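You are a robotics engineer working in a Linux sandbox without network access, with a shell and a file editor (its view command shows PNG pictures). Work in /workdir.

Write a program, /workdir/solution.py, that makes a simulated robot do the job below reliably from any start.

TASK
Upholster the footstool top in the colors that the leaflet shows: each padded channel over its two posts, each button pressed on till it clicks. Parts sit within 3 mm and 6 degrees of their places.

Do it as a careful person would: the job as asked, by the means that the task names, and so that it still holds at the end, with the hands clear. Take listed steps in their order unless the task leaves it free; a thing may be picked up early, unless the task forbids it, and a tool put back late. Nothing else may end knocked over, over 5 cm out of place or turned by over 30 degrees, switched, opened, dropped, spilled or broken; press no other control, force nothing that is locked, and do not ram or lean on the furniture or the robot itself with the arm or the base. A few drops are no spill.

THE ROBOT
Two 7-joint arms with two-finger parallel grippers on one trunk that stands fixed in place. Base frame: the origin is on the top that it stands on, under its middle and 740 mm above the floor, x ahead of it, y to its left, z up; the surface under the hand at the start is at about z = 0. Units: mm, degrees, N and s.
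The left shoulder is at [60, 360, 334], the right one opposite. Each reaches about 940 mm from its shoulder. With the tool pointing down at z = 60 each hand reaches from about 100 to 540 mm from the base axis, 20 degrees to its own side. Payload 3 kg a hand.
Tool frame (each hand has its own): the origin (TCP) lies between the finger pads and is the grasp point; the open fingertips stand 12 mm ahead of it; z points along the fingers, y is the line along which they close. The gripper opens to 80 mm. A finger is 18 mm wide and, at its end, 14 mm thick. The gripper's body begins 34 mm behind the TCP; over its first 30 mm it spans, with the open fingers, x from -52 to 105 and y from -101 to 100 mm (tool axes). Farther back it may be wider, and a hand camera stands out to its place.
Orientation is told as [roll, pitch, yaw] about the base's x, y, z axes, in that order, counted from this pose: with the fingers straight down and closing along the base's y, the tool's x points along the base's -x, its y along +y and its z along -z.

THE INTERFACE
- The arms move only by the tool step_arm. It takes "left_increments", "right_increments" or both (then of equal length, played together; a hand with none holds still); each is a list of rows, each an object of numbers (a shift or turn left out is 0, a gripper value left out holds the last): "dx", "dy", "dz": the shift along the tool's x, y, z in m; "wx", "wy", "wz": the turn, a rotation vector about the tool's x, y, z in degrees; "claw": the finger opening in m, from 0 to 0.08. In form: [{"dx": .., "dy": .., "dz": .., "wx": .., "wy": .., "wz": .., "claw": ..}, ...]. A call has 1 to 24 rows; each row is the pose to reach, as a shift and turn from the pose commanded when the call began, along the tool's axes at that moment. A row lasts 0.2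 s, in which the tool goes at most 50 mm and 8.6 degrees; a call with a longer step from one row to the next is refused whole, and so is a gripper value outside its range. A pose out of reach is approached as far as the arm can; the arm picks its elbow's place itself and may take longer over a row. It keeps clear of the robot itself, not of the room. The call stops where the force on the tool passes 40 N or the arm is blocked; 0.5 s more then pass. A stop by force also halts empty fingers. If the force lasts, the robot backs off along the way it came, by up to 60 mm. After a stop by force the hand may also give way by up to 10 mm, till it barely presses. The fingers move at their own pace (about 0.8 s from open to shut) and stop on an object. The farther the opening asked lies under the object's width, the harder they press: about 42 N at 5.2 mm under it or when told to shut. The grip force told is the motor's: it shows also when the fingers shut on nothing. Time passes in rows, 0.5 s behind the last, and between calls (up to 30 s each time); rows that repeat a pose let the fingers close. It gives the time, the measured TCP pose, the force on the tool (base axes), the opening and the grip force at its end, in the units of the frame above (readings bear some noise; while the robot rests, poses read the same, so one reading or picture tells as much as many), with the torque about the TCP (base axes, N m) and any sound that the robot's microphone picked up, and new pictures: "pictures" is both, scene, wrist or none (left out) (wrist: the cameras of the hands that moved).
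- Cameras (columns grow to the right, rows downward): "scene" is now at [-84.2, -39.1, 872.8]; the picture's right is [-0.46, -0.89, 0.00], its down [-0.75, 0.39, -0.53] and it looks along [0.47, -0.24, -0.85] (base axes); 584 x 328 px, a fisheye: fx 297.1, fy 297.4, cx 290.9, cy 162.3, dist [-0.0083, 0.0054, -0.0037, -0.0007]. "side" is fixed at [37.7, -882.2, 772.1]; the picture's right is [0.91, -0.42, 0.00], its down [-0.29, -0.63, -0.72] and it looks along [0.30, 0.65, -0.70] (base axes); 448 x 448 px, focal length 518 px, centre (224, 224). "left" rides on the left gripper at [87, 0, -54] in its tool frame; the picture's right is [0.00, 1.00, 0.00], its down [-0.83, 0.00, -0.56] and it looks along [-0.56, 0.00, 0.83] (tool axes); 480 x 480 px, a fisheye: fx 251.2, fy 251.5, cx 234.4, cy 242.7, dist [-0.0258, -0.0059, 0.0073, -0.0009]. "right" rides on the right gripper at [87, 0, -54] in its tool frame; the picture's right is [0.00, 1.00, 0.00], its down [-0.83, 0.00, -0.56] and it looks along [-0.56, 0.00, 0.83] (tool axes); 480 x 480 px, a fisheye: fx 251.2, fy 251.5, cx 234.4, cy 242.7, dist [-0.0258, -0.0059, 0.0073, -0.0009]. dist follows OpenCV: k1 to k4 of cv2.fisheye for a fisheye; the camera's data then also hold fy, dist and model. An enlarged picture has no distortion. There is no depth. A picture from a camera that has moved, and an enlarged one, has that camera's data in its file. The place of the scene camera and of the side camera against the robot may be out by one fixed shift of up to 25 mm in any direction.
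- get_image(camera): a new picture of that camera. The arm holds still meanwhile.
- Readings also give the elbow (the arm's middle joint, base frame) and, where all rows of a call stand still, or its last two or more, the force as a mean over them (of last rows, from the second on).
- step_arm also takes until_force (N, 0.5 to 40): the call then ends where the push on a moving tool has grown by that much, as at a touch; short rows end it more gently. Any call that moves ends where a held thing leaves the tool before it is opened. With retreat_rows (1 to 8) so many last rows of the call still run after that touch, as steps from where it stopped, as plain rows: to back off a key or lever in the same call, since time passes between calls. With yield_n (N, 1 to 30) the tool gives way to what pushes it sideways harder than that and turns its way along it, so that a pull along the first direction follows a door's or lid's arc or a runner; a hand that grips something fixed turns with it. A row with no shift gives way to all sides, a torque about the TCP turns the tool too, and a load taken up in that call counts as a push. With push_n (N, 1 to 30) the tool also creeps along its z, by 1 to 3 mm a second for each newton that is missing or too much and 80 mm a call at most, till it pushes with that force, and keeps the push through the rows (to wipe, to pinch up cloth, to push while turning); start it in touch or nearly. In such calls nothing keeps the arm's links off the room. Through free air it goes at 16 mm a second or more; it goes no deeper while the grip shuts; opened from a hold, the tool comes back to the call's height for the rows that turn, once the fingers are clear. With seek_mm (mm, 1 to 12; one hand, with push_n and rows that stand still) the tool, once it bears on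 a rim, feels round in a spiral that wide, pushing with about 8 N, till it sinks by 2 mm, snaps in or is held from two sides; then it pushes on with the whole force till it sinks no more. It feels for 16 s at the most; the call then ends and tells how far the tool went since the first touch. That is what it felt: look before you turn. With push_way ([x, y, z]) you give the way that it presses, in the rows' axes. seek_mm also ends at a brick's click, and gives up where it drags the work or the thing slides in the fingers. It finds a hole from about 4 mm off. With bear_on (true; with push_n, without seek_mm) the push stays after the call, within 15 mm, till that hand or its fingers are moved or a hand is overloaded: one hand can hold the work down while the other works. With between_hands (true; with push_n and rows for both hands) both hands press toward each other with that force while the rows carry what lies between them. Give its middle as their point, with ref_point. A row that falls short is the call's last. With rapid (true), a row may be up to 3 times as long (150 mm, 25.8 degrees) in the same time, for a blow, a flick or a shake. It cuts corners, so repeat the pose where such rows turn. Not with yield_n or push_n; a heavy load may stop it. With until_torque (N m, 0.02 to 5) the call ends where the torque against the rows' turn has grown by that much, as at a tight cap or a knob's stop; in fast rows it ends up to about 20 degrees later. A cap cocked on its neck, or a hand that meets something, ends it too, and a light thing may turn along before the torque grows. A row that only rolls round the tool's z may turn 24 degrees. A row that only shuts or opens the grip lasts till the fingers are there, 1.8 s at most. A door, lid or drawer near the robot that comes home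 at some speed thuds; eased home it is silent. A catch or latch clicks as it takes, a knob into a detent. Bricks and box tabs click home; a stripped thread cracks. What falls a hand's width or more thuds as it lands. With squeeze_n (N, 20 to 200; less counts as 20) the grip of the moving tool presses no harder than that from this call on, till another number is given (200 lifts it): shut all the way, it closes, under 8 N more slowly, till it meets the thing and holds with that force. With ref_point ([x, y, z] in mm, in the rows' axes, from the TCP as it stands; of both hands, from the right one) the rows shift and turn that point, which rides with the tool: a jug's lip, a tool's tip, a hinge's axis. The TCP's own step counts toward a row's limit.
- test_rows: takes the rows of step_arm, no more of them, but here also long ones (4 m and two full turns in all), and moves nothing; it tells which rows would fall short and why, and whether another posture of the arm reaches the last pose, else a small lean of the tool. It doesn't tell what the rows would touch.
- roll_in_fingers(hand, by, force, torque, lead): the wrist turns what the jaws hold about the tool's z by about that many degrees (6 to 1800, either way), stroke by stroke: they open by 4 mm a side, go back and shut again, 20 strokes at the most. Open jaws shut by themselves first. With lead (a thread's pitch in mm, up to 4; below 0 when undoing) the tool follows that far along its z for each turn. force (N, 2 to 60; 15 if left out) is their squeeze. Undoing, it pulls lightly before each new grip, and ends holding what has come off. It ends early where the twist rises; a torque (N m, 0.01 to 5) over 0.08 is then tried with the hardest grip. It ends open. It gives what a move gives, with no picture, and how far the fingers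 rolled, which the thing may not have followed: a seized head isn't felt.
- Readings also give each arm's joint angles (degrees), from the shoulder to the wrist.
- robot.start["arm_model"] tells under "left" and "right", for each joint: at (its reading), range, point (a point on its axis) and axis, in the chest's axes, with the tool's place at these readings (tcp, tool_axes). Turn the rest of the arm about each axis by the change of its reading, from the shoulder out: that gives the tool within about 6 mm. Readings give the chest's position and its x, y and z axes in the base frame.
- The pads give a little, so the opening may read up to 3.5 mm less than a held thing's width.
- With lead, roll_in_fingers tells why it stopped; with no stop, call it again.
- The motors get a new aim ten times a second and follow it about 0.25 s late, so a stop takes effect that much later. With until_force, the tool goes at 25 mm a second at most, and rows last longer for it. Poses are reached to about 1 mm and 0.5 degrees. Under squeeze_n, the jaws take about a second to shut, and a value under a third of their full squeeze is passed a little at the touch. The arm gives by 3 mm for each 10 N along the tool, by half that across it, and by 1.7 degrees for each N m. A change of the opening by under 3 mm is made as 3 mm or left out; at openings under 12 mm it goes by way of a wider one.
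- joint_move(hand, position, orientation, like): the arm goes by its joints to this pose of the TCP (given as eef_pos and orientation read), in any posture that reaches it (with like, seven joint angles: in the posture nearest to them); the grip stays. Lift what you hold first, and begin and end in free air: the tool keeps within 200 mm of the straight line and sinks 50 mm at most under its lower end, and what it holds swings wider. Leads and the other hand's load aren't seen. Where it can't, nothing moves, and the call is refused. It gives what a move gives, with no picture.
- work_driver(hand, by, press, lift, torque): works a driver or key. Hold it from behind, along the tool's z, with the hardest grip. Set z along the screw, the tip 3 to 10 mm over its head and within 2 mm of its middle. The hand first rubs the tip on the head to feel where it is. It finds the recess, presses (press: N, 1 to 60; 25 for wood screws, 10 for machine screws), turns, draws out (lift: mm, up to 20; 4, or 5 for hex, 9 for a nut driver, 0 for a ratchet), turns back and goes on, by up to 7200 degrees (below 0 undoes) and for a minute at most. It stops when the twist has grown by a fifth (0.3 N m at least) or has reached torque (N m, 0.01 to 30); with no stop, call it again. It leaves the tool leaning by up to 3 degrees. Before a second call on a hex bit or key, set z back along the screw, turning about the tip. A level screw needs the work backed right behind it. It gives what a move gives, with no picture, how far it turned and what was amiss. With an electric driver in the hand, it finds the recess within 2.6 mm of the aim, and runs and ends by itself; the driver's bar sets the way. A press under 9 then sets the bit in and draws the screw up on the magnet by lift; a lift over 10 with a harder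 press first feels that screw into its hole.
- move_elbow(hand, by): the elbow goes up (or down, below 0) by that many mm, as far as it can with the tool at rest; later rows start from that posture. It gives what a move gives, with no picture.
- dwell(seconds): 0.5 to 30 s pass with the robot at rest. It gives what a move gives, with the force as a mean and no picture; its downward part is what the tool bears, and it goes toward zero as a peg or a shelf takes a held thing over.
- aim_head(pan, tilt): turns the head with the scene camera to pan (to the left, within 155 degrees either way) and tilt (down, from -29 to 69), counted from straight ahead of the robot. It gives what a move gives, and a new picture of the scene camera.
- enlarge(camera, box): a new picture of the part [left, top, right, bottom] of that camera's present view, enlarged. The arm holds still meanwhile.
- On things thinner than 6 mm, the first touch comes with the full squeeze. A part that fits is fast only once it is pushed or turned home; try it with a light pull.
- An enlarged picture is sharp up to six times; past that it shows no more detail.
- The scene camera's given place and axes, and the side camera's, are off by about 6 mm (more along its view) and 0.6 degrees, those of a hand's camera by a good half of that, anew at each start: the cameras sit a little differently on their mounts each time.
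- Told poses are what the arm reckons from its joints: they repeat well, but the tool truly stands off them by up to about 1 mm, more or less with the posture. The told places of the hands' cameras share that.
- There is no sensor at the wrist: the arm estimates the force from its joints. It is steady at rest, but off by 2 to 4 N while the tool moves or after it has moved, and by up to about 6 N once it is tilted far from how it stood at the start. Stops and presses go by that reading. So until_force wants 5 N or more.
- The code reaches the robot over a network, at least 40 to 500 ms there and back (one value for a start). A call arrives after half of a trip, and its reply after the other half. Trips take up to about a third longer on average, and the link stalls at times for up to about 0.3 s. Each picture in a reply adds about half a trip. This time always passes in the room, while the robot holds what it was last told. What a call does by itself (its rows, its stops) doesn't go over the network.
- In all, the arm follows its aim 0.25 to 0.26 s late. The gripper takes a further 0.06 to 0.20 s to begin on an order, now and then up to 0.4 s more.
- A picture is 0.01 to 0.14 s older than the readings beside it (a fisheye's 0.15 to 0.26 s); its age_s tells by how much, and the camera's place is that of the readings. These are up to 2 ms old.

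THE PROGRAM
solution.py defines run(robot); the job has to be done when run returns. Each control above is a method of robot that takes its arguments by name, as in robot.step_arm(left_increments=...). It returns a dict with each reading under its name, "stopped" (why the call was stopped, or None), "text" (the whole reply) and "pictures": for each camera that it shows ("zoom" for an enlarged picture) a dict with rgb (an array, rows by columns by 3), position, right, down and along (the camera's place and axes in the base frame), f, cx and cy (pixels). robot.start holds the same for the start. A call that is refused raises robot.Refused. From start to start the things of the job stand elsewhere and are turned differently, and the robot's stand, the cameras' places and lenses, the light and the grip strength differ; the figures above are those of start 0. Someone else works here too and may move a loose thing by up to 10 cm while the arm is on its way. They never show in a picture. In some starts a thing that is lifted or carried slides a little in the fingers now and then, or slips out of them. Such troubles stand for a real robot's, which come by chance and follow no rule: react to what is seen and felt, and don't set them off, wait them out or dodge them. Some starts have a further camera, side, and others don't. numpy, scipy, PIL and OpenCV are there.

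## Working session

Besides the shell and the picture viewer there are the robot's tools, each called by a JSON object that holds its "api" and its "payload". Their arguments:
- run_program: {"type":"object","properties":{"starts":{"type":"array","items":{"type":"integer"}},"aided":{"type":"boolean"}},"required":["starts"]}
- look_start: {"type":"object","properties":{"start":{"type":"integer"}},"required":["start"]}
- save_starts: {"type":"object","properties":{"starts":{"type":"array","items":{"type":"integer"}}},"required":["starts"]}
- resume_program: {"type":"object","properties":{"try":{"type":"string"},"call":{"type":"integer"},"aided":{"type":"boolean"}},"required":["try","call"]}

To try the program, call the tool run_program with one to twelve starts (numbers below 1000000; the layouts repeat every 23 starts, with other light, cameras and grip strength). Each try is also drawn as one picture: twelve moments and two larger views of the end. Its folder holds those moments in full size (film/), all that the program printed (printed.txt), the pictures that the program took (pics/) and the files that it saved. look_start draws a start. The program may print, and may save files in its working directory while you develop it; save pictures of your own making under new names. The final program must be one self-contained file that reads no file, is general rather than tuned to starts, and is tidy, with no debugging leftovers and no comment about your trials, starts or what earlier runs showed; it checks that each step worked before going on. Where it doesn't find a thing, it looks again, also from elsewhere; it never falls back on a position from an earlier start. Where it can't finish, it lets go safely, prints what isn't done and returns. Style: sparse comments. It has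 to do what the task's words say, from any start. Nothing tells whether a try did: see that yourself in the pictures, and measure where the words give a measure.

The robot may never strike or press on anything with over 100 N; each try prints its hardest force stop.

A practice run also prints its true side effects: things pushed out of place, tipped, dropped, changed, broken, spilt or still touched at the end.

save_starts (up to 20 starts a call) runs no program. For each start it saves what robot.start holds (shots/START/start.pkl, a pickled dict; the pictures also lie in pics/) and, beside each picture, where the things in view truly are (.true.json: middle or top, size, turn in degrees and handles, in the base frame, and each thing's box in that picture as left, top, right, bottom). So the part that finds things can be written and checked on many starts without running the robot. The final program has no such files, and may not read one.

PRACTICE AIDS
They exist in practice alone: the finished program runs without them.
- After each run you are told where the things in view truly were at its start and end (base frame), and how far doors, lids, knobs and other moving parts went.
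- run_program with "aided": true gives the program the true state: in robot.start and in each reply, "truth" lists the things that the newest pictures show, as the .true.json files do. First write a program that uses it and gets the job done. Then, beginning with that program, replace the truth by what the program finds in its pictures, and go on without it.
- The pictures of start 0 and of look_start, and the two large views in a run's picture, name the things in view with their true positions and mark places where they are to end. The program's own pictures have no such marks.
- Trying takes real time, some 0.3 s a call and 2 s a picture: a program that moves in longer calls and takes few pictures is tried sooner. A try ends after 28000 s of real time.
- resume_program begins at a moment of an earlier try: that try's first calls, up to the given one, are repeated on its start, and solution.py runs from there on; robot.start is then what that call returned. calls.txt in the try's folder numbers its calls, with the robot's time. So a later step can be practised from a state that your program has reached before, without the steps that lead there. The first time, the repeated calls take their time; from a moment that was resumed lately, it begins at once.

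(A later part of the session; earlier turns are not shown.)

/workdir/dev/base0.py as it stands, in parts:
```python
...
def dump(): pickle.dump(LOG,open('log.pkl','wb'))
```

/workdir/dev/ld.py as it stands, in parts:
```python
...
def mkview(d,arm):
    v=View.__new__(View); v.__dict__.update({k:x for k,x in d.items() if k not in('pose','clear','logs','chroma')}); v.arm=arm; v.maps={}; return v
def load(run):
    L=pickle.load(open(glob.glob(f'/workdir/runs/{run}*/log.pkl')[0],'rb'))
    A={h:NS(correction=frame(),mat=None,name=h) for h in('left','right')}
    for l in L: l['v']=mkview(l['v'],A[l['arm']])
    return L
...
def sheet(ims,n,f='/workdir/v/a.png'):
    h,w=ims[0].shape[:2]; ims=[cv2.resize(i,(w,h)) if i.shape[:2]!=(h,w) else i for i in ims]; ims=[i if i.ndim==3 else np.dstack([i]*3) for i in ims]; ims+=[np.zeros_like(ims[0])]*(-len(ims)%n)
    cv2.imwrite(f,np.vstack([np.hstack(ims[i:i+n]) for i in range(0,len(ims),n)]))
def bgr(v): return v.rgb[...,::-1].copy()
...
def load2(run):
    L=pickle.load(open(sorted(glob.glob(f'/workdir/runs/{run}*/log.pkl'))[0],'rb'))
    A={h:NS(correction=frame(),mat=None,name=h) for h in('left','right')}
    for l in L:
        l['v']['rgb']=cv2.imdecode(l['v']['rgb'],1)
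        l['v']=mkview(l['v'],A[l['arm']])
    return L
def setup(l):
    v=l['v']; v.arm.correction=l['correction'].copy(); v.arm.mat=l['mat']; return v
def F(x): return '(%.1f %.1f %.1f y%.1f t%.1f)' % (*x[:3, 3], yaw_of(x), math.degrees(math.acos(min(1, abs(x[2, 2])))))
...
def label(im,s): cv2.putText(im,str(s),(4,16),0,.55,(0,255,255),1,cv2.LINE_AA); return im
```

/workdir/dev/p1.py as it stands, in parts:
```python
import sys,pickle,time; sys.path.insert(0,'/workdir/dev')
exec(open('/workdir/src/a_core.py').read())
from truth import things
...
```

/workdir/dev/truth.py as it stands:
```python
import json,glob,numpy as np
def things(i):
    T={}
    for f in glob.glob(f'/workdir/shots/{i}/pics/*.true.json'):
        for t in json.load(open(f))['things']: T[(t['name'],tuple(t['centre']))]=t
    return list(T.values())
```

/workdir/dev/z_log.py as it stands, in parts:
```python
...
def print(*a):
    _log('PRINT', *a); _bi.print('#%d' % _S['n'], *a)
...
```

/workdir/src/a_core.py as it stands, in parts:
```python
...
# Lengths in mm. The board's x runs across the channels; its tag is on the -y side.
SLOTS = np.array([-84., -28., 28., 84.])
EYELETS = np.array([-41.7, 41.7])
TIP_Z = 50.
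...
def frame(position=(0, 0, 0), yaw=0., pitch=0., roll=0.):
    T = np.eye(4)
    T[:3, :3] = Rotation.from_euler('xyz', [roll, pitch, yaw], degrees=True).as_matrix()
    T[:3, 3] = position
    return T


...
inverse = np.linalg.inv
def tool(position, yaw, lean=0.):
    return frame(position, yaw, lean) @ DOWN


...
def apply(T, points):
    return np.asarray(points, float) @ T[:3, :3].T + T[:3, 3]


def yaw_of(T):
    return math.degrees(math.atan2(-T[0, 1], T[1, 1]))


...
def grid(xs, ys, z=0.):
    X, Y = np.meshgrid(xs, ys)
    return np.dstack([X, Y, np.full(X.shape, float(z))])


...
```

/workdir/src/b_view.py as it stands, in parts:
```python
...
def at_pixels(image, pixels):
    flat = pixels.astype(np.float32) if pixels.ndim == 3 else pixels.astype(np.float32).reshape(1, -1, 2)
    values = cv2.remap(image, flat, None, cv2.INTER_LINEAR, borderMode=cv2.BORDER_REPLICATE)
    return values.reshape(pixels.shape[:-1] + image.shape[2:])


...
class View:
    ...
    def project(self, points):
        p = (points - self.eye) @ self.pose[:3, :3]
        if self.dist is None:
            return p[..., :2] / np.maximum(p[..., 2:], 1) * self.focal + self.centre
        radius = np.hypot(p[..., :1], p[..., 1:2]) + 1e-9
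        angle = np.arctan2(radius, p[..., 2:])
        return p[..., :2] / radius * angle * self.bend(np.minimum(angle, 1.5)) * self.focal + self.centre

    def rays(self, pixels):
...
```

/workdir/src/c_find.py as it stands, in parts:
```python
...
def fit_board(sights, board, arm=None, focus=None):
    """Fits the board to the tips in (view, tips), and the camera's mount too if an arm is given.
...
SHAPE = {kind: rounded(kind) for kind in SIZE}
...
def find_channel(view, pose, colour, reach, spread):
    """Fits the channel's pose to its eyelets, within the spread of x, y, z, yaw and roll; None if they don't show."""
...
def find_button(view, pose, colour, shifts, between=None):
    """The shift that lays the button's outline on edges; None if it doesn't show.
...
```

View /workdir/v/a.png

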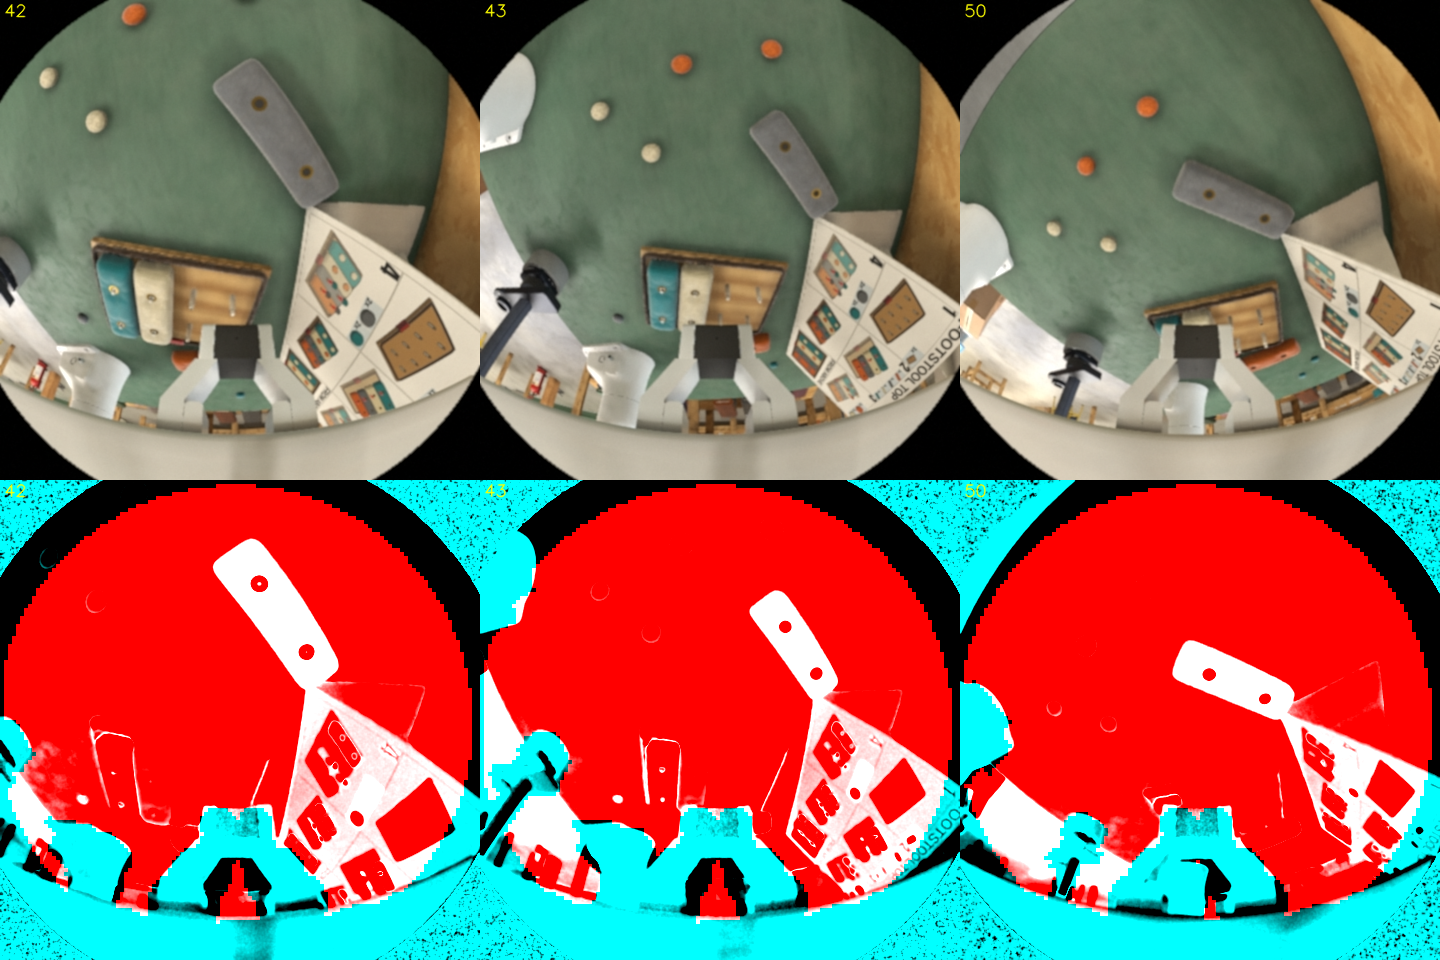

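```bash
cd /workdir; export OMP_NUM_THREADS=1 OPENBLAS_NUM_THREADS=1
sed -n '262,304p;313,345p' runs/018_start47/trace.txt | cut -c1-150
cat > dev/u1.py <<'EOF'
exec(open('/workdir/dev/ld.py').read())
L=load2(sys.argv[1])
ims=[label(bgr(L[int(i)]['v']),i) for i in sys.argv[3:]]
sheet(ims,int(sys.argv[2]))
EOF
python3 dev/u1.py 018_start47 4 100 102 106 108 111 112 127 128
```

```text
 438  753.8  thread left (84.0 0.0 14.0 y-0.0 t0.0)
 438  753.8   enter left way1.5(454.2 -139.8 45.5 y-105.0 t0.0)[0.0, 0.0, 50.0][52.0, 31.0, -0.0, 108.0, -0.0, 41.0, -53.0]
 442  758.5   view 100 (454.4 -140.0 120.1 y-104.8 t0.2)
 442  758.5   check_load -> Trueorange channel(0.3 0.0 31.5 y90.0 t0.0)1.00
 442  758.5   check_board -> True(348.3 -95.2 -0.0 y-20.0 t0.0)
 444  760.9   view 101 (426.9 -124.1 89.3 y-109.9 t0.1)
 444  760.9   check_load -> Trueorange channel(0.3 0.0 31.5 y90.0 t0.0)1.00
 444  760.9   check_board -> True(351.2 -108.3 0.0 y-12.8 t0.0)
 446  762.6   view 102 (432.8 -126.9 89.9 y-103.1 t0.3)
 446  762.6   check_load -> Trueorange channel(0.3 0.0 31.5 y90.0 t0.0)1.00
 446  762.6   check_board -> True(349.5 -109.6 0.0 y-12.8 t0.0)
 448  765.3      ! step_arm stopped in row 4 (left hand): the force on the tool changed by as much None [431.2, -128.0, 80.9] [-2.0, -1.0, 3.0]
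 450  766.6   view 103 (431.5 -128.3 89.6 y-102.6 t0.4)
 450  766.6   check_load -> Trueorange channel(0.0 0.0 31.5 y90.0 t0.0)1.00
 450  766.6   check_board -> True(349.5 -109.6 0.0 y-12.8 t0.0)
 452  769.3      ! step_arm stopped in row 5 (left hand): the force on the tool changed by as much None [431.0, -129.4, 81.0] [-1.0, 1.0, 2.0]
 454  770.5   view 104 (430.9 -131.1 89.5 y-103.1 t0.4)
 454  770.5   check_load -> Trueorange channel(0.0 0.0 31.5 y90.0 t0.0)1.00
 454  770.5   check_board -> True(349.5 -110.1 0.0 y-12.8 t0.0)
 456  773.2      ! step_arm stopped in row 4 (left hand): the force on the tool changed by as much None [432.5, -126.7, 81.2] [-1.0, 1.0, 3.0]
 458  774.5   view 105 (431.0 -126.9 89.1 y-102.6 t0.4)
 458  774.5   check_load -> Trueorange channel(0.3 0.0 31.5 y90.0 t0.0)1.00
 458  774.5   check_board -> True(349.0 -109.8 0.0 y-12.8 t0.0)
 460  777.3      ! step_arm stopped in row 5 (left hand): the force on the tool changed by as much None [430.0, -132.2, 80.9] [-1.0, -1.0, 2.0]
 462  778.5   view 106 (429.3 -132.8 89.2 y-103.1 t0.2)
 462  778.5   check_load -> Trueorange channel(0.3 0.0 31.5 y90.0 t0.0)1.00
 462  778.5   check_board -> True(349.0 -110.3 0.0 y-12.8 t0.0)
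 464  780.1   view 107 (431.1 -129.2 89.9 y-102.6 t0.3)
 464  780.1   check_load -> Trueorange channel(0.3 0.0 31.5 y90.0 t0.0)1.00
 464  780.1   check_board -> True(349.0 -109.8 -0.0 y-12.8 t0.0)
 466  782.8      ! step_arm stopped in row 5 (left hand): the force on the tool changed by as much None [431.6, -124.4, 80.9] [-2.0, -1.0, 0.0]
 467  784.0 PRINT the orange channel does not go on
 468  785.1 set_down left
 468  785.1  enter left way0.5(269.7 90.0 31.5 y-180.0 t0.0)[0.0, 0.0, 50.0][52.0, -4.0, -0.0, 167.0, -0.0, 17.0, -128.0]
 472  790.1  view 108 (269.6 90.3 106.1 y179.9 t0.1)
 474  793.8     ! step_arm stopped in row 5 (left hand): the force on the tool changed by as much None [269.8, 89.3, 43.5] [-2.0, -0.0, 1.0]
 474  793.8 PRINT something is in the way of the orange channel
 475  795.4 set_down left
 475  795.4  enter left way0.4(269.7 90.0 31.5 y-180.0 t0.0)[0.0, 0.0, 50.0][52.0, -4.0, -0.0, 167.0, -0.0, 17.0, -128.0]
 479  798.1  view 109 (270.0 89.7 106.2 y179.9 t0.2)
 481  801.8     ! step_arm stopped in row 5 (left hand): the force on the tool changed by as much None [270.1, 89.0, 43.4] [-1.0, 0.0, 5.0]
 481  801.8 PRINT something is in the way of the orange channel
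 482  803.4 set_down left
 496  819.5 lay_channel 3
 496  819.5  scout
 499  822.7   view 112 (350.4 100.6 267.7 y-125.5 t0.2)
 499  822.7  pick left orange channel(269.0 88.4 0.0 y89.8 t0.0)0.71 grip0/0/0 way0.5(269.0 88.4 31.0 y179.8 t0.0)[0.0, 0.0, 50.0][52.0, -4.0, -0.0, 1
 500  824.5   enter left way0.5(269.0 88.4 31.0 y179.8 t0.0)[0.0, 0.0, 50.0][52.0, -4.0, -0.0, 166.0, -0.0, 17.0, -128.0]
 504  827.7    view 113 (268.7 88.3 105.8 y179.7 t0.3)
 504  827.7   sight -> orange channel(269.3 88.4 0.0 y90.5 t0.0)2.50
 506  830.1    view 114 (269.3 88.8 56.3 y-179.8 t0.2)
 506  830.1   sight -> orange channel(270.0 88.5 0.0 y90.6 t0.0)2.50
 509  834.0   view 115 (270.0 88.5 30.3 y-178.8 t0.4)
 509  834.0   check_load -> Trueorange channel(1.0 0.2 30.3 y90.1 t0.0)1.00
 510  836.3  thread left (84.0 0.0 14.0 y-0.0 t0.0)
 510  836.3   enter left way0.1(430.5 -129.4 44.3 y-102.7 t0.0)[0.0, 0.0, 50.0][53.0, 28.0, -0.0, 113.0, -0.0, 39.0, -50.0]
 514  840.2   view 116 (430.1 -129.3 119.0 y-102.7 t0.2)
 514  840.2   check_load -> Trueorange channel(1.0 0.2 30.3 y90.1 t0.0)1.00
 514  840.2   check_board -> False(348.0 -100.4 0.0 y-14.4 t0.0)
 514  840.2 PRINT the posts do not show
 514  840.2 set_down left
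 514  840.2  enter left way0.1(389.8 119.0 30.3 y-89.9 t0.0)[0.0, 0.0, 50.0][36.0, 5.0, -0.0, 155.0, -0.0, 21.0, -54.0]
 518  844.6  view 117 (389.9 119.1 105.1 y-89.9 t0.2)
 521  849.7  release -> orange channel(390.0 119.5 0.3 y180.0 t0.2)1.00
 522  851.5 lay_channel 3
 522  851.5  pick left orange channel(390.0 119.5 0.0 y180.0 t0.0)1.00 grip0/0/0 way0.0(390.0 119.5 31.0 y-90.0 t0.0)[0.0, 0.0, 50.0][36.0, 5.0, -0.0,
 522  851.5   enter left way0.0(390.0 119.5 31.0 y-90.0 t0.0)[0.0, 0.0, 50.0][36.0, 5.0, -0.0, 155.0, -0.0, 21.0, -54.0]
 526  853.6    view 118 (389.7 119.3 105.7 y-89.9 t0.2)
 526  853.6   sight -> orange channel(389.4 118.5 0.0 y180.0 t0.0)2.50
 528  856.0    view 119 (389.5 118.7 55.8 y-89.9 t0.4)
 528  856.0   sight -> orange channel(389.3 118.9 0.0 y-179.8 t0.0)2.50
 531  860.0   view 120 (389.1 118.6 30.8 y-89.9 t0.2)
 531  860.0   check_load -> Trueorange channel(1.4 0.2 30.8 y90.1 t0.0)1.00
 532  862.0  thread left (84.0 0.0 14.0 y-0.0 t0.0)
 532  862.0   enter left way0.7(429.9 -119.9 44.8 y75.7 t0.0)[0.0, 0.0, 50.0][90.0, 34.0, -39.0, 114.0, 32.0, 43.0, 108.0]
 537  868.7   view 121 (429.3 -119.7 119.5 y75.4 t0.1)
```

View /workdir/v/a.png

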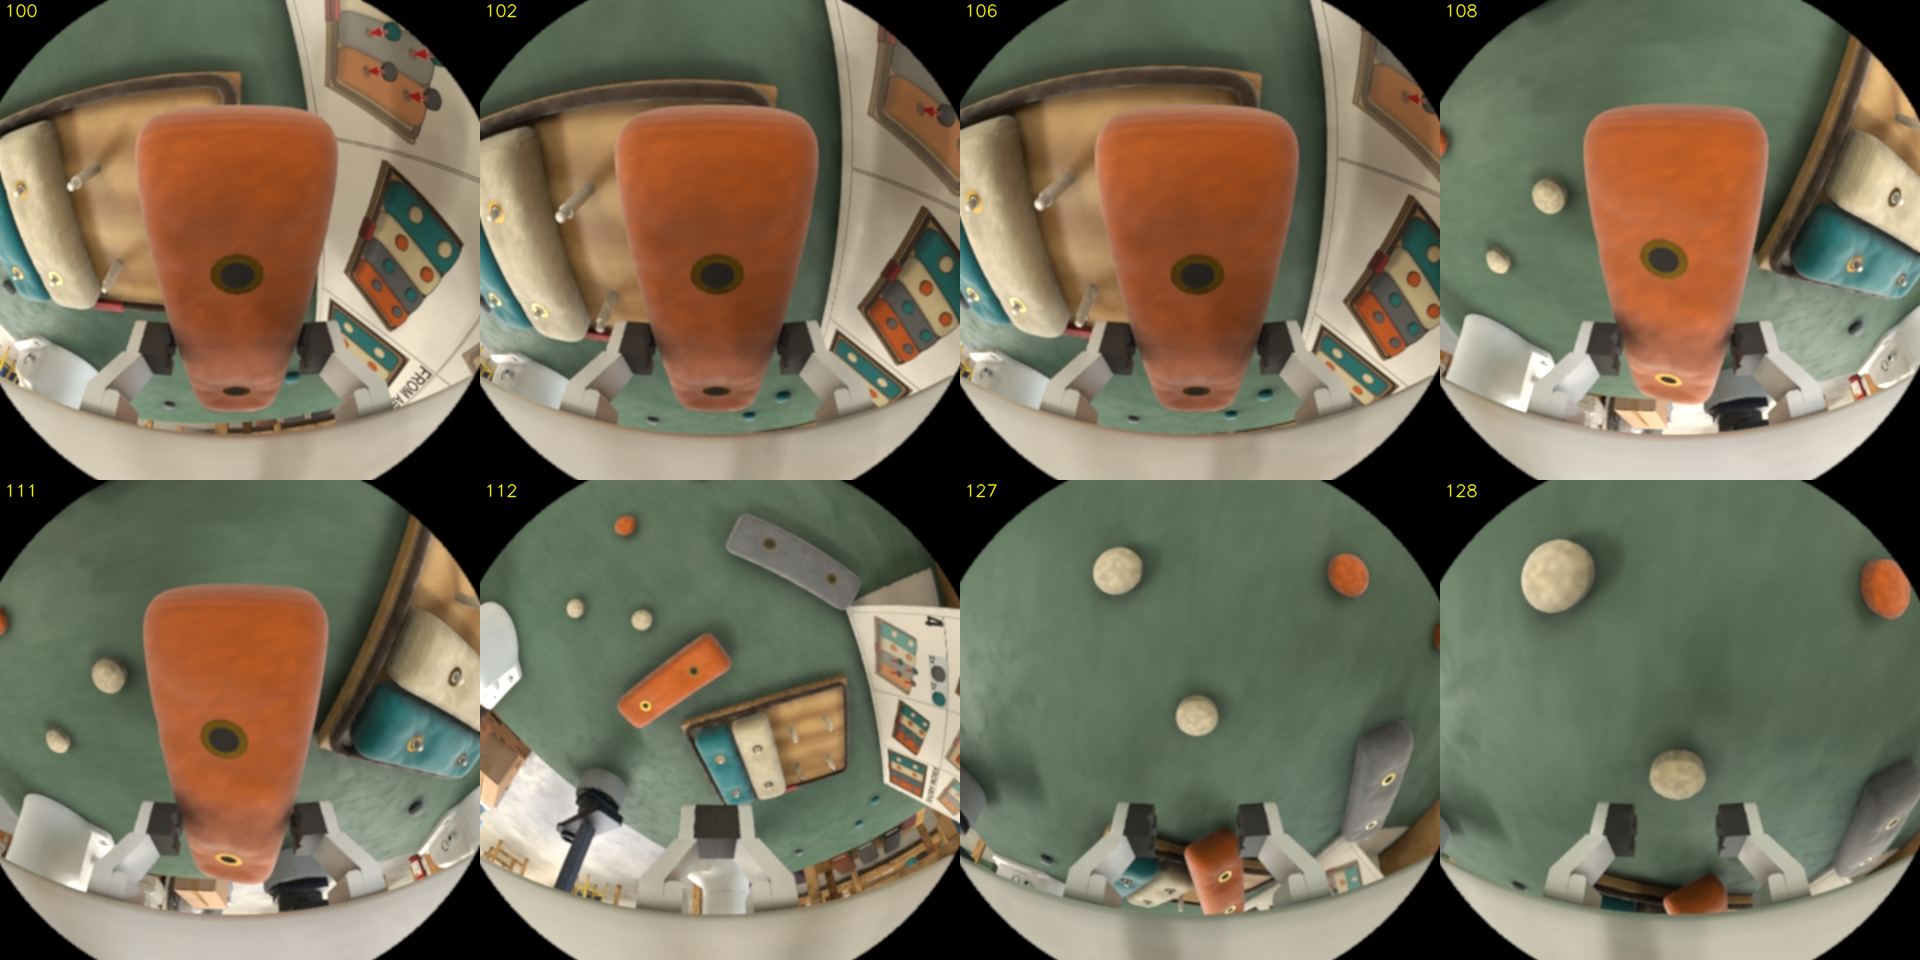

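```bash
cd /workdir; export OMP_NUM_THREADS=1 OPENBLAS_NUM_THREADS=1
python3 - <<'EOF'
import re
def sub(f,a,b,n=1):
    s=open(f).read(); assert a in s,(f,a); open(f,'w').write(s.replace(a,b) if n==0 else s.replace(a,b,n))
sub('src/a_core.py',"SLOTS = np.array([-84., -28., 28., 84.])\nEYELETS = np.array([-41.7, 41.7])","SLOTS = 56.5 * np.array([-1.5, -.5, .5, 1.5])\nEYELETS = np.array([-42.1, 42.1])")
EOF
cat > dev/sub.py <<'EOF'
def sub(f,a,b,n=1):
    f='/workdir/'+f; s=open(f).read(); assert a in s,(f,a); open(f,'w').write(s.replace(a,b) if n==0 else s.replace(a,b,n))
def cut(f,a,b,new):
    """replace from a up to (not including) b"""
    f='/workdir/'+f; s=open(f).read(); i=s.index(a); j=len(s) if b is None else s.index(b,i+1); open(f,'w').write(s[:i]+new+s[j:])
EOF
cat > dev/u2.py <<'EOF'
exec(open('/workdir/dev/ld.py').read())
np.set_printoptions(precision=2,suppress=True,linewidth=200)
def corr(a): return np.r_[a.correction[:3,3],Rotation.from_matrix(a.correction[:3,:3]).as_euler('xyz',degrees=True)]
D=pickle.load(open('v/cal.pkl','rb')); C={}
for (s,arm),(S,b,c) in D.items():
    a=NS(correction=c); S=[(mkview(d,a),t) for d,t in S]
    b,e=fit_board(S,b,a); full=a.correction.copy(); C[s,arm]=(full,b)
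    print(s,arm,corr(a),F(b),np.median(e).round(2))
    if len(S)==16:
      for sub in ([0,1,9,10],[0,1,12,13],[0,14,12,13,10],[0,15,9,12,8],[0,1,2,9,10,5]):
        b2,e=fit_board([S[i] for i in sub],b,a); print('    ',sub,corr(NS(correction=inverse(full)@a.correction)),F(inverse(b)@b2))
pickle.dump(C,open('v/corr.pkl','wb'))
EOF
python3 dev/u2.py
```

```text
47 left [-0.72 -2.27  5.1   0.02  0.18 -0.1 ] (332.1 -104.3 -0.0 y-15.9 t0.0) 0.45
     [0, 1, 9, 10] [ 0.26 -0.77  0.02 -0.2  -0.11  0.16] (0.0 0.0 0.0 y-0.2 t0.0)
     [0, 1, 12, 13] [ 0.43 -0.08 -0.08 -0.05 -0.2   0.12] (-0.2 -0.0 0.0 y-0.2 t0.0)
     [0, 14, 12, 13, 10] [ 0.52 -0.28 -0.19 -0.09 -0.2   0.16] (-0.0 0.1 0.0 y-0.2 t0.0)
     [0, 15, 9, 12, 8] [ 0.54 -0.65  0.12 -0.13 -0.13  0.18] (0.2 -0.2 0.0 y-0.2 t0.0)
     [0, 1, 2, 9, 10, 5] [ 0.   -0.12  0.06 -0.01 -0.   -0.07] (0.0 0.1 0.0 y0.1 t0.0)
47 right [ 3.59 -3.6   6.76 -0.2   0.05 -0.41] (331.2 -103.9 -0.0 y-15.9 t0.0) 0.33
     [0, 1, 9, 10] [ 0.35 -0.01 -0.32 -0.02 -0.13  0.21] (-0.0 0.0 0.0 y-0.3 t0.0)
     [0, 1, 12, 13] [ 0.17  0.24 -0.12  0.04 -0.12  0.23] (0.1 0.2 0.0 y-0.2 t0.0)
     [0, 14, 12, 13, 10] [ 0.23 -0.16 -0.1  -0.09 -0.11  0.27] (0.0 -0.0 0.0 y-0.3 t0.0)
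     [0, 15, 9, 12, 8] [ 0.56 -0.18 -0.17 -0.08 -0.2   0.18] (-0.1 0.0 0.0 y-0.3 t0.0)
     [0, 1, 2, 9, 10, 5] [ 0.05 -0.07 -0.02 -0.   -0.   -0.02] (-0.0 0.1 0.0 y0.0 t0.0)
43 left [-3.35  2.35 -8.96  0.29  0.03  0.01] (273.6 -26.9 -0.0 y-2.2 t0.0) 0.35
     [0, 1, 9, 10] [ 0.14 -0.31 -0.01 -0.05 -0.03  0.06] (0.1 -0.1 -0.0 y-0.1 t0.0)
     [0, 1, 12, 13] [-0.07  0.06 -0.04  0.01 -0.06  0.06] (-0.2 0.0 -0.0 y-0.1 t0.0)
     [0, 14, 12, 13, 10] [ 0.24 -0.11 -0.16 -0.02 -0.09  0.04] (0.0 -0.1 -0.0 y-0.1 t0.0)
     [0, 15, 9, 12, 8] [ 0.1  -0.45  0.04 -0.07 -0.03  0.03] (0.2 -0.1 -0.0 y-0.0 t0.0)
     [0, 1, 2, 9, 10, 5] [-0.27 -0.07 -0.22 -0.01  0.11 -0.08] (0.2 0.0 -0.0 y0.1 t0.0)
43 right [ 1.22 -1.84  0.72 -0.45  0.52 -0.08] (273.4 -26.6 -0.0 y-2.0 t0.0) 0.33
     [0, 1, 9, 10] [ 0.32  0.08 -0.15  0.01 -0.15  0.41] (0.0 -0.0 0.0 y-0.4 t0.0)
     [0, 1, 12, 13] [ 0.25  0.12  0.02  0.04 -0.13  0.28] (0.1 0.1 0.0 y-0.3 t0.0)
     [0, 14, 12, 13, 10] [ 0.53 -0.19  0.01 -0.07 -0.22  0.32] (0.1 -0.0 0.0 y-0.4 t0.0)
     [0, 15, 9, 12, 8] [ 0.79 -0.32 -0.06 -0.09 -0.25  0.22] (-0.1 -0.0 0.0 y-0.3 t0.0)
     [0, 1, 2, 9, 10, 5] [ 0.25  0.08 -0.05  0.03 -0.08  0.09] (0.1 0.0 0.0 y-0.1 t0.0)
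49 left [-3.52 -0.15  1.89  0.14  0.24 -0.06] (296.0 -180.3 -0.0 y48.7 t0.0) 0.34
49 right [ 0.44  0.87  4.68 -0.39 -0.28 -0.03] (296.0 -180.4 -0.0 y48.8 t0.0) 0.35
     [0, 1, 9, 10] [-0.34 -0.18 -0.14 -0.02  0.09 -0.09] (-0.0 0.0 0.0 y0.1 t0.0)
     [0, 1, 12, 13] [-0.3   0.04  0.19  0.03  0.08 -0.1 ] (0.0 -0.1 0.0 y0.1 t0.0)
     [0, 14, 12, 13, 10] [-0.22 -0.25  0.04 -0.06  0.04 -0.17] (-0.0 0.0 0.0 y0.2 t0.0)
     [0, 15, 9, 12, 8] [-0.39 -0.49  0.1  -0.13  0.15 -0.06] (0.1 0.0 0.0 y0.1 t0.0)
     [0, 1, 2, 9, 10, 5] [-0.33  0.01 -0.25  0.02  0.12 -0.26] (-0.1 0.1 0.0 y0.3 t0.0)
55 left [-2.68 -0.83  0.92  0.15  0.06 -0.06] (345.0 -151.8 0.0 y-94.1 t0.0) 0.32
     [0, 1, 9, 10] [ 0.17 -0.43 -0.07 -0.13 -0.06  0.11] (0.1 -0.0 0.0 y-0.1 t0.0)
     [0, 1, 12, 13] [ 0.04 -0.05 -0.   -0.05 -0.08  0.09] (0.0 -0.3 0.0 y-0.1 t0.0)
     [0, 14, 12, 13, 10] [ 0.05 -0.04 -0.04 -0.   -0.03  0.13] (-0.0 -0.1 0.0 y-0.1 t0.0)
     [0, 15, 9, 12, 8] [ 0.17 -0.24 -0.15 -0.05 -0.08  0.08] (-0.0 0.0 -0.0 y-0.1 t0.0)
     [0, 1, 2, 9, 10, 5] [ 0.33 -0.31 -0.05 -0.1  -0.1   0.06] (0.0 -0.0 0.0 y-0.1 t0.0)
55 right [3.1  0.8  4.96 0.26 0.41 0.1 ] (344.5 -152.2 -0.0 y-94.2 t0.0) 0.46
     [0, 1, 9, 10] [ 0.36 -0.7  -0.3  -0.2  -0.17 -0.  ] (-0.0 0.3 0.0 y-0.1 t0.0)
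     [0, 1, 12, 13] [ 0.17 -0.45 -0.47 -0.05 -0.13  0.02] (0.4 0.3 0.0 y-0.1 t0.0)
     [0, 14, 12, 13, 10] [ 0.45 -0.34 -0.16 -0.09 -0.23  0.08] (0.1 0.2 0.0 y-0.2 t0.0)
     [0, 15, 9, 12, 8] [-0.32 -0.55 -0.32 -0.12  0.13  0.02] (0.1 -0.0 0.0 y0.0 t0.0)
     [0, 1, 2, 9, 10, 5] [ 0.03 -0.37 -0.15 -0.1  -0.07 -0.04] (0.0 0.2 0.0 y-0.0 t0.0)
```

```bash
cd /workdir; export OMP_NUM_THREADS=1 OPENBLAS_NUM_THREADS=1
cat >> dev/ld.py <<'EOF'
def good(run,s):
    L=load2(run); C=pickle.load(open('/workdir/v/corr.pkl','rb'))
    for l in L: l['correction']=C[s,l['arm']][0]
    return L
EOF
cat > dev/u4.py <<'EOF'
exec(open('/workdir/dev/ld.py').read())
np.set_printoptions(precision=2,suppress=True,linewidth=200)
for s in (47,43):
    L=good('018_start%d'%s,s)
    for i,l in enumerate(L):
        if l['tag'].endswith('pick') and l['held'] and L[i-2]['tag']==l['tag']:
            kind,colour,hp=l['held']; pose=l['v'].tool@hp; out=[]
            pose=frame((*pose[:2,3],0),yaw_of(pose))
            for m in L[i-2:i+1]:
                v=setup(m)
                if kind=='channel':
                    p=find_channel(v,pose,colour,6,np.array([9,9,9,5,.001])); q=find_channel(v,pose,colour,6,np.array([9,9,.001,5,.001]))
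                    if p is not None and q is not None: out.append(F(inverse(pose)@p)+'%.1f'%(inverse(pose)@q)[1,3])
                    else: out.append('None')
                else:
                    P=frame((*pose[:2,3],0),yaw_of(v.tool)-90)
                    p=find_button(v,P,colour,grid(*[np.arange(-6,6,.2)]*2).reshape(-1,3),v.tool[:3,1] if m is l else None)
                    out.append(F(inverse(P)@p)[:10] if p is not None else 'None')
            print(s,i,l['arm'][0],colour,kind,round(l['v'].tool[2,3]),*out)
EOF
python3 dev/u4.py
```

```text
(no output)
```

```bash
cd /workdir; export OMP_NUM_THREADS=1 OPENBLAS_NUM_THREADS=1
sed -i "s/if l\['tag'\].endswith('pick') and l\['held'\] and L\[i-2\]\['tag'\]==l\['tag'\]:/if 'pick' in l['tag'] and l['held'] and 'pick' in L[i-2]['tag']:/" dev/u4.py; python3 dev/u4.py
```

```text
47 12 r teal channel 31 (0.1 3.3 -0.7 y0.5 t0.0)2.9 (0.4 3.4 -0.6 y0.5 t0.0)2.9 (-0.1 3.3 -0.6 y0.5 t0.0)2.7
47 20 r cream channel 32 (-0.2 2.9 -1.1 y0.3 t0.0)2.3 (-0.1 3.3 -0.9 y0.2 t0.0)2.7 (-0.2 3.2 -0.4 y0.3 t0.0)2.7
47 29 r grey channel 32 (0.3 3.3 -0.7 y0.3 t0.0)2.9 (0.2 3.0 -0.4 y0.2 t0.0)2.7 (0.0 2.9 -0.1 y0.3 t0.0)2.7
47 33 l grey channel 31 (0.1 1.1 -1.1 y0.2 t0.0)0.6 (-0.0 1.4 -1.1 y0.0 t0.0)0.6 (0.2 0.3 0.2 y0.0 t0.0)0.5
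47 41 l grey channel 31 (0.1 1.2 -1.1 y0.2 t0.0)0.6 (-0.3 1.7 -1.1 y0.3 t0.0)0.9 (-0.0 1.3 -0.9 y0.3 t0.0)0.4
47 99 l orange channel 32 (0.0 0.8 -0.4 y1.0 t0.0)0.7 (-0.0 1.7 -1.1 y0.3 t0.0)0.9 (0.2 0.4 0.4 y0.1 t0.0)0.7
47 115 l orange channel 30 (-0.4 1.8 -1.5 y-0.5 t0.0)1.0 (-0.4 1.3 -0.9 y-0.5 t0.0)0.6 (-0.4 0.4 0.4 y-0.1 t0.0)0.7
47 120 l orange channel 31 (-0.4 1.5 -1.5 y0.2 t0.0)0.8 (-0.3 1.7 -1.1 y0.3 t0.0)0.9 (-0.2 0.4 0.4 y-0.0 t0.0)0.7
47 126 r orange channel 31 (0.7 3.4 -1.1 y-0.2 t0.0)2.8 (0.2 3.1 0.2 y0.3 t0.0)3.3 (-0.3 1.7 1.6 y-0.1 t0.0)3.2
47 129 l cream button 14 (0.5 0.3 0 (0.2 1.0 0 (0.1 2.0 0
47 141 l cream button 14 (-0.4 0.1  (-0.3 1.1  (0.2 2.4 0
47 145 l cream button 15 (-1.9 -0.2 (-1.2 1.1  (0.0 2.0 0
47 151 l cream button 15 (0.4 0.5 0 (0.1 1.2 0 (-0.4 2.5 
47 155 r cream button 15 (0.1 0.9 0 (0.3 1.5 0 (-0.0 2.4 
47 161 r orange button 15 (-1.5 1.4  (-0.8 1.4  (0.1 2.8 0
47 167 r orange button 14 (0.4 0.9 0 (0.4 1.3 0 (-0.0 2.2 
43 12 l teal channel 31 (-0.0 0.8 -0.8 y0.3 t0.0)0.4 (-0.3 0.8 -0.5 y0.3 t0.0)0.4 (0.2 0.3 0.2 y0.1 t0.0)0.5
43 21 l cream channel 31 (0.2 0.5 -0.8 y0.0 t0.0)0.1 (0.2 0.8 -0.5 y0.0 t0.0)0.4 (-0.0 0.9 -0.6 y0.0 t0.0)0.4
43 30 r grey channel 31 (0.4 0.8 -0.8 y0.2 t0.0)0.4 (0.6 0.5 -0.5 y0.2 t0.0)0.2 (0.0 0.5 -0.3 y-0.0 t0.0)0.2
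43 41 r grey channel 30 (0.5 0.7 -1.1 y0.3 t0.0)0.1 (0.3 0.7 -0.7 y0.3 t0.0)0.2 (0.0 0.4 -0.5 y0.3 t0.0)-0.0
43 52 r grey channel 31 (0.0 0.4 -0.4 y0.7 t0.0)0.2 (0.3 0.5 -0.5 y0.7 t0.0)0.2 (0.0 0.3 -0.3 y0.7 t0.0)-0.0
43 63 r grey channel 31 (1.4 0.5 -0.8 y0.5 t0.0)0.1 (1.2 0.7 -0.7 y0.7 t0.0)0.2 (-0.1 0.3 -0.3 y0.5 t0.0)-0.0
43 97 r orange channel 31 (0.0 0.2 0.0 y0.7 t0.0)0.2 (0.1 0.4 -0.2 y0.2 t0.0)0.2 (0.2 -0.5 -0.4 y0.0 t0.0)-0.7
43 101 r orange channel 31 (0.6 0.5 -0.8 y0.2 t0.0)0.1 (0.5 0.7 -0.7 y0.3 t0.0)0.2 (0.2 0.1 0.1 y0.0 t0.0)0.2
43 111 l cream button 15 (-0.2 0.4  (-0.2 1.0  (-0.4 1.7 
43 116 l cream button 15 (-0.0 0.4  (-0.2 1.2  (-0.4 2.4 
43 122 l orange button 14 (0.2 0.5 0 (-0.4 1.2  (-0.3 1.9 
43 128 l orange button 15 (0.0 0.7 0 (-0.0 1.2  (-0.3 1.5 
43 139 r orange button 15 (-0.3 -0.2 (-0.1 0.4  (0.1 1.3 0
43 149 r teal button 14 (0.6 -0.2  (0.0 0.0 0 (-0.8 1.2 
43 203 l grey button 14 (-0.2 0.0  (-0.4 0.9  (0.2 2.0 0
43 211 r grey button 14 (-0.2 -0.1 (-0.4 0.7  (-0.3 1.0 
43 224 r grey button 14 (-0.4 0.1  (-0.5 0.4  (0.1 1.4 0
43 233 l grey button 14 (0.2 0.3 0 (-0.1 1.0  (0.2 1.5 0
```

```bash
cd /workdir; export OMP_NUM_THREADS=1 OPENBLAS_NUM_THREADS=1
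cat > dev/u5.py <<'EOF'
exec(open('/workdir/dev/ld.py').read())
ims=[]
for s,I in ((47,(129,161)),(43,(122,149,203))):
    L=good('018_start%d'%s,s)
    for i in I:
        l=L[i]; kind,colour,hp=l['held']; pose=l['v'].tool@hp; pose=frame((*pose[:2,3],0),yaw_of(pose))
        pose=find_button(setup(L[i-2]),pose,colour,grid(*[np.arange(-6,6,.2)]*2).reshape(-1,3))
        for m in L[i-2:i+1]:
            v=setup(m); P=v.project(apply(pose,SHAPE['button'])); c=P.mean(0).round().astype(int); r=45;k=4
            im=cv2.resize(bgr(v)[c[1]-r:c[1]+r,c[0]-r:c[0]+r],None,fx=k,fy=k,interpolation=cv2.INTER_CUBIC)
            H=cv2.convexHull(P.astype(np.float32))[:,0]
            for p in H: cv2.circle(im,np.round(((p-c+r+.5)*k-.5)*16).astype(int),12,(0,0,255),-1,cv2.LINE_AA,4)
            ims.append(im)
sheet([ims[3*j+i] for i in range(3) for j in range(5)],5)
EOF
python3 dev/u5.py
```

```text
(no output)
```

View /workdir/v/a.png

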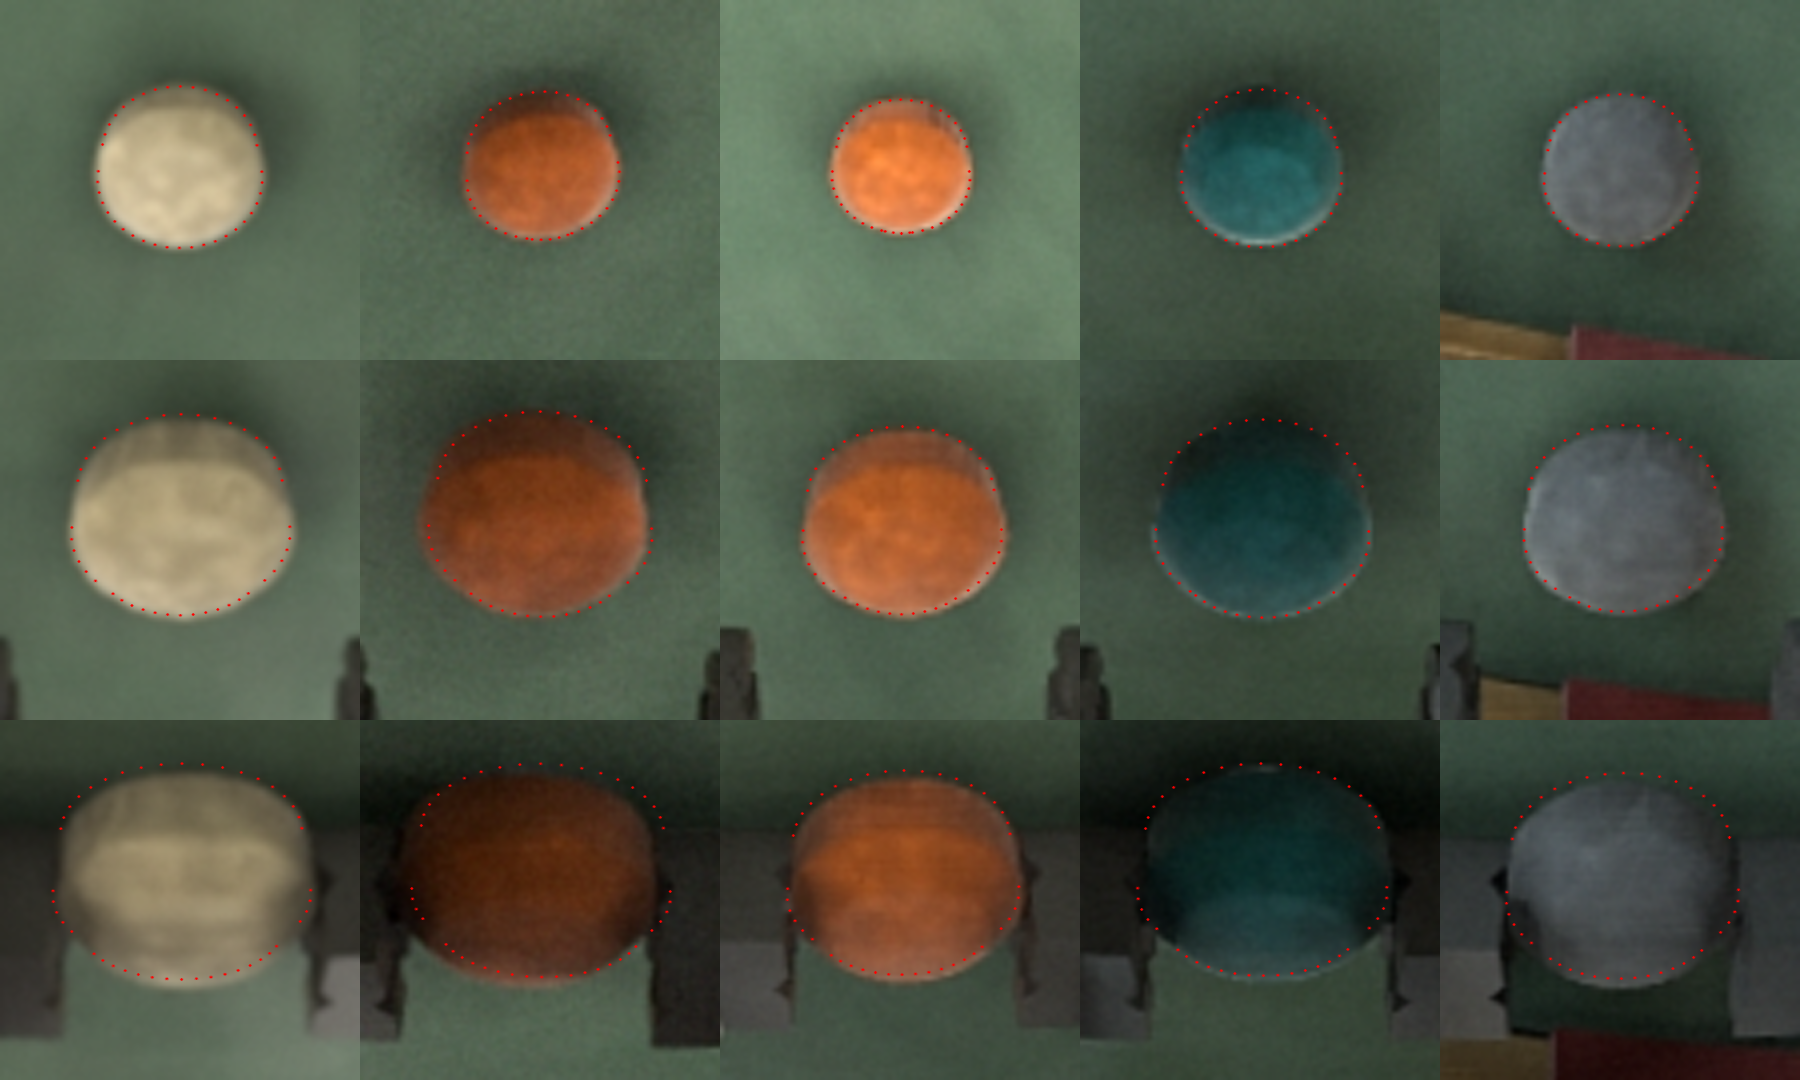

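```bash
cd /workdir; export OMP_NUM_THREADS=1 OPENBLAS_NUM_THREADS=1
cat > dev/u6.py <<'EOF'
exec(open('/workdir/dev/ld.py').read())
np.set_printoptions(precision=2,suppress=True,linewidth=200)
obs=[]; poses=[]
def edges(v,pose,between):
    P=apply(pose,SHAPE['button']); P=P[cv2.convexHull(v.project(P).astype(np.float32),returnPoints=False)[:,0]]
    px=v.project(P); n=(np.roll(px,1,0)-np.roll(px,-1,0))[:,::-1]*(1,-1); n/=np.linalg.norm(n,axis=1,keepdims=True)
    n*=np.sign(((px-px.mean(0))*n).sum(1))[:,None]
    if between is not None: m=np.abs((P-pose[:3,3])@between)<9; px,n=px[m],n[m]
    t=np.arange(-4,4.01,.1); img=cv2.GaussianBlur(v.rgb.astype(np.float32),(0,0),.6)**.7
    g=lambda d: at_pixels(img,px[:,None]+(t+d)[None,:,None]*n[:,None])
    D=g(-.8)-g(.8); s=np.linalg.norm(D,axis=-1)+1.5*np.linalg.norm(np.diff(D),axis=-1); k=s.argmax(1); ok=(s.max(1)>1)&(k>3)&(k<len(t)-4)
    e=px+t[k][:,None]*n; r=v.rays(e); r2=v.rays(e+n[:,::-1]*(1,-1)); N=np.cross(r,r2); N/=np.linalg.norm(N,axis=1,keepdims=True)
    N*=np.sign((N*(v.rays(e+n)-r)).sum(1))[:,None]
    return N[ok],v.eye
for s in (47,43):
    L=good('018_start%d'%s,s)
    for i,l in enumerate(L):
        if 'pick' in l['tag'] and l['held'] and 'pick' in L[i-2]['tag'] and l['held'][0]=='button':
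            kind,colour,hp=l['held']; pose=l['v'].tool@hp; pose=frame((*pose[:2,3],0),yaw_of(l['v'].tool)-90)
            for j,m in enumerate(L[i-2:i+1]):
                v=setup(m); b=v.tool[:3,1] if m is l else None
                p=find_button(v,pose,colour,grid(*[np.arange(-6,6,.2)]*2).reshape(-1,3),b)
                if p is not None: obs.append((len(poses),j,*edges(v,p,b)))
            poses.append(pose)
def res(x):
    prof=x[:8].reshape(4,2); R=[]
    for k,j,N,eye in obs:
        d=x[8+3*k:11+3*k]; c=apply(poses[k],(d[0] if j<2 else d[2],d[1],0))
        R.append((np.hypot(N[:,0],N[:,1])[:,None]*prof[:,0]+N[:,2:]*prof[:,1]).max(1)+N@(c-eye))
    return np.r_[np.concatenate(R),.05*(x[:8]-x0[:8])]
x0=np.r_[12.7,0,12.9,8,10,11.5,5,13.6,np.zeros(3*len(poses))]
f=least_squares(res,x0,loss='soft_l1',f_scale=.2); print(f.x[:8].reshape(4,2),np.median(np.abs(f.fun)),f.x[8:].reshape(-1,3).T)
r=f.fun[:-8]; nz=np.concatenate([o[2][:,2] for o in obs]); J=np.concatenate([np.full(len(o[2]),o[1]) for o in obs])
for j in range(3): print(j,[ (round(a,1),np.median(r[m]).round(2)) for a in np.arange(-.9,.9,.2) if (m:=(J==j)&(nz>=a)&(nz<a+.2)).sum()>5])
EOF
python3 dev/u6.py | sed 's/np.float64//g'
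```

```text
[[12.53  2.57]
 [12.91 10.07]
 [ 9.36 13.95]
 [ 5.   13.6 ]] 0.1081764336110611 [[ 0.41 -0.39 -1.14  0.28  0.06 -0.9   0.45 -0.13 -0.01 -0.05  0.04 -0.12  0.62 -0.22 -0.42 -0.49  0.06]
 [-1.4  -1.31 -1.41 -1.15 -0.85 -0.73 -0.97 -1.09 -0.92 -1.09 -0.97 -1.74 -1.96 -1.25 -1.89 -1.73 -1.21]
 [ 0.09 -0.04 -0.01 -0.37 -0.14 -0.02 -0.18 -0.12 -0.16 -0.13 -0.04 -0.22  0.08  0.04 -0.3  -0.13  0.06]]
0 [((-0.7), (-0.04)), ((-0.5), (-0.03)), ((-0.3), (0.01)), ((-0.1), (-0.06)), ((0.1), (0.02)), ((0.3), (0.01)), ((0.5), (-0.04))]
1 [((-0.7), (-0.03)), ((-0.5), (0.02)), ((-0.3), (0.01)), ((-0.1), (0.03)), ((0.1), (0.06)), ((0.3), (0.03)), ((0.5), (-0.02)), ((0.7), (0.02))]
2 [((-0.9), (0.03)), ((-0.7), (0.01)), ((0.5), (0.09)), ((0.7), (-0.02))]
```

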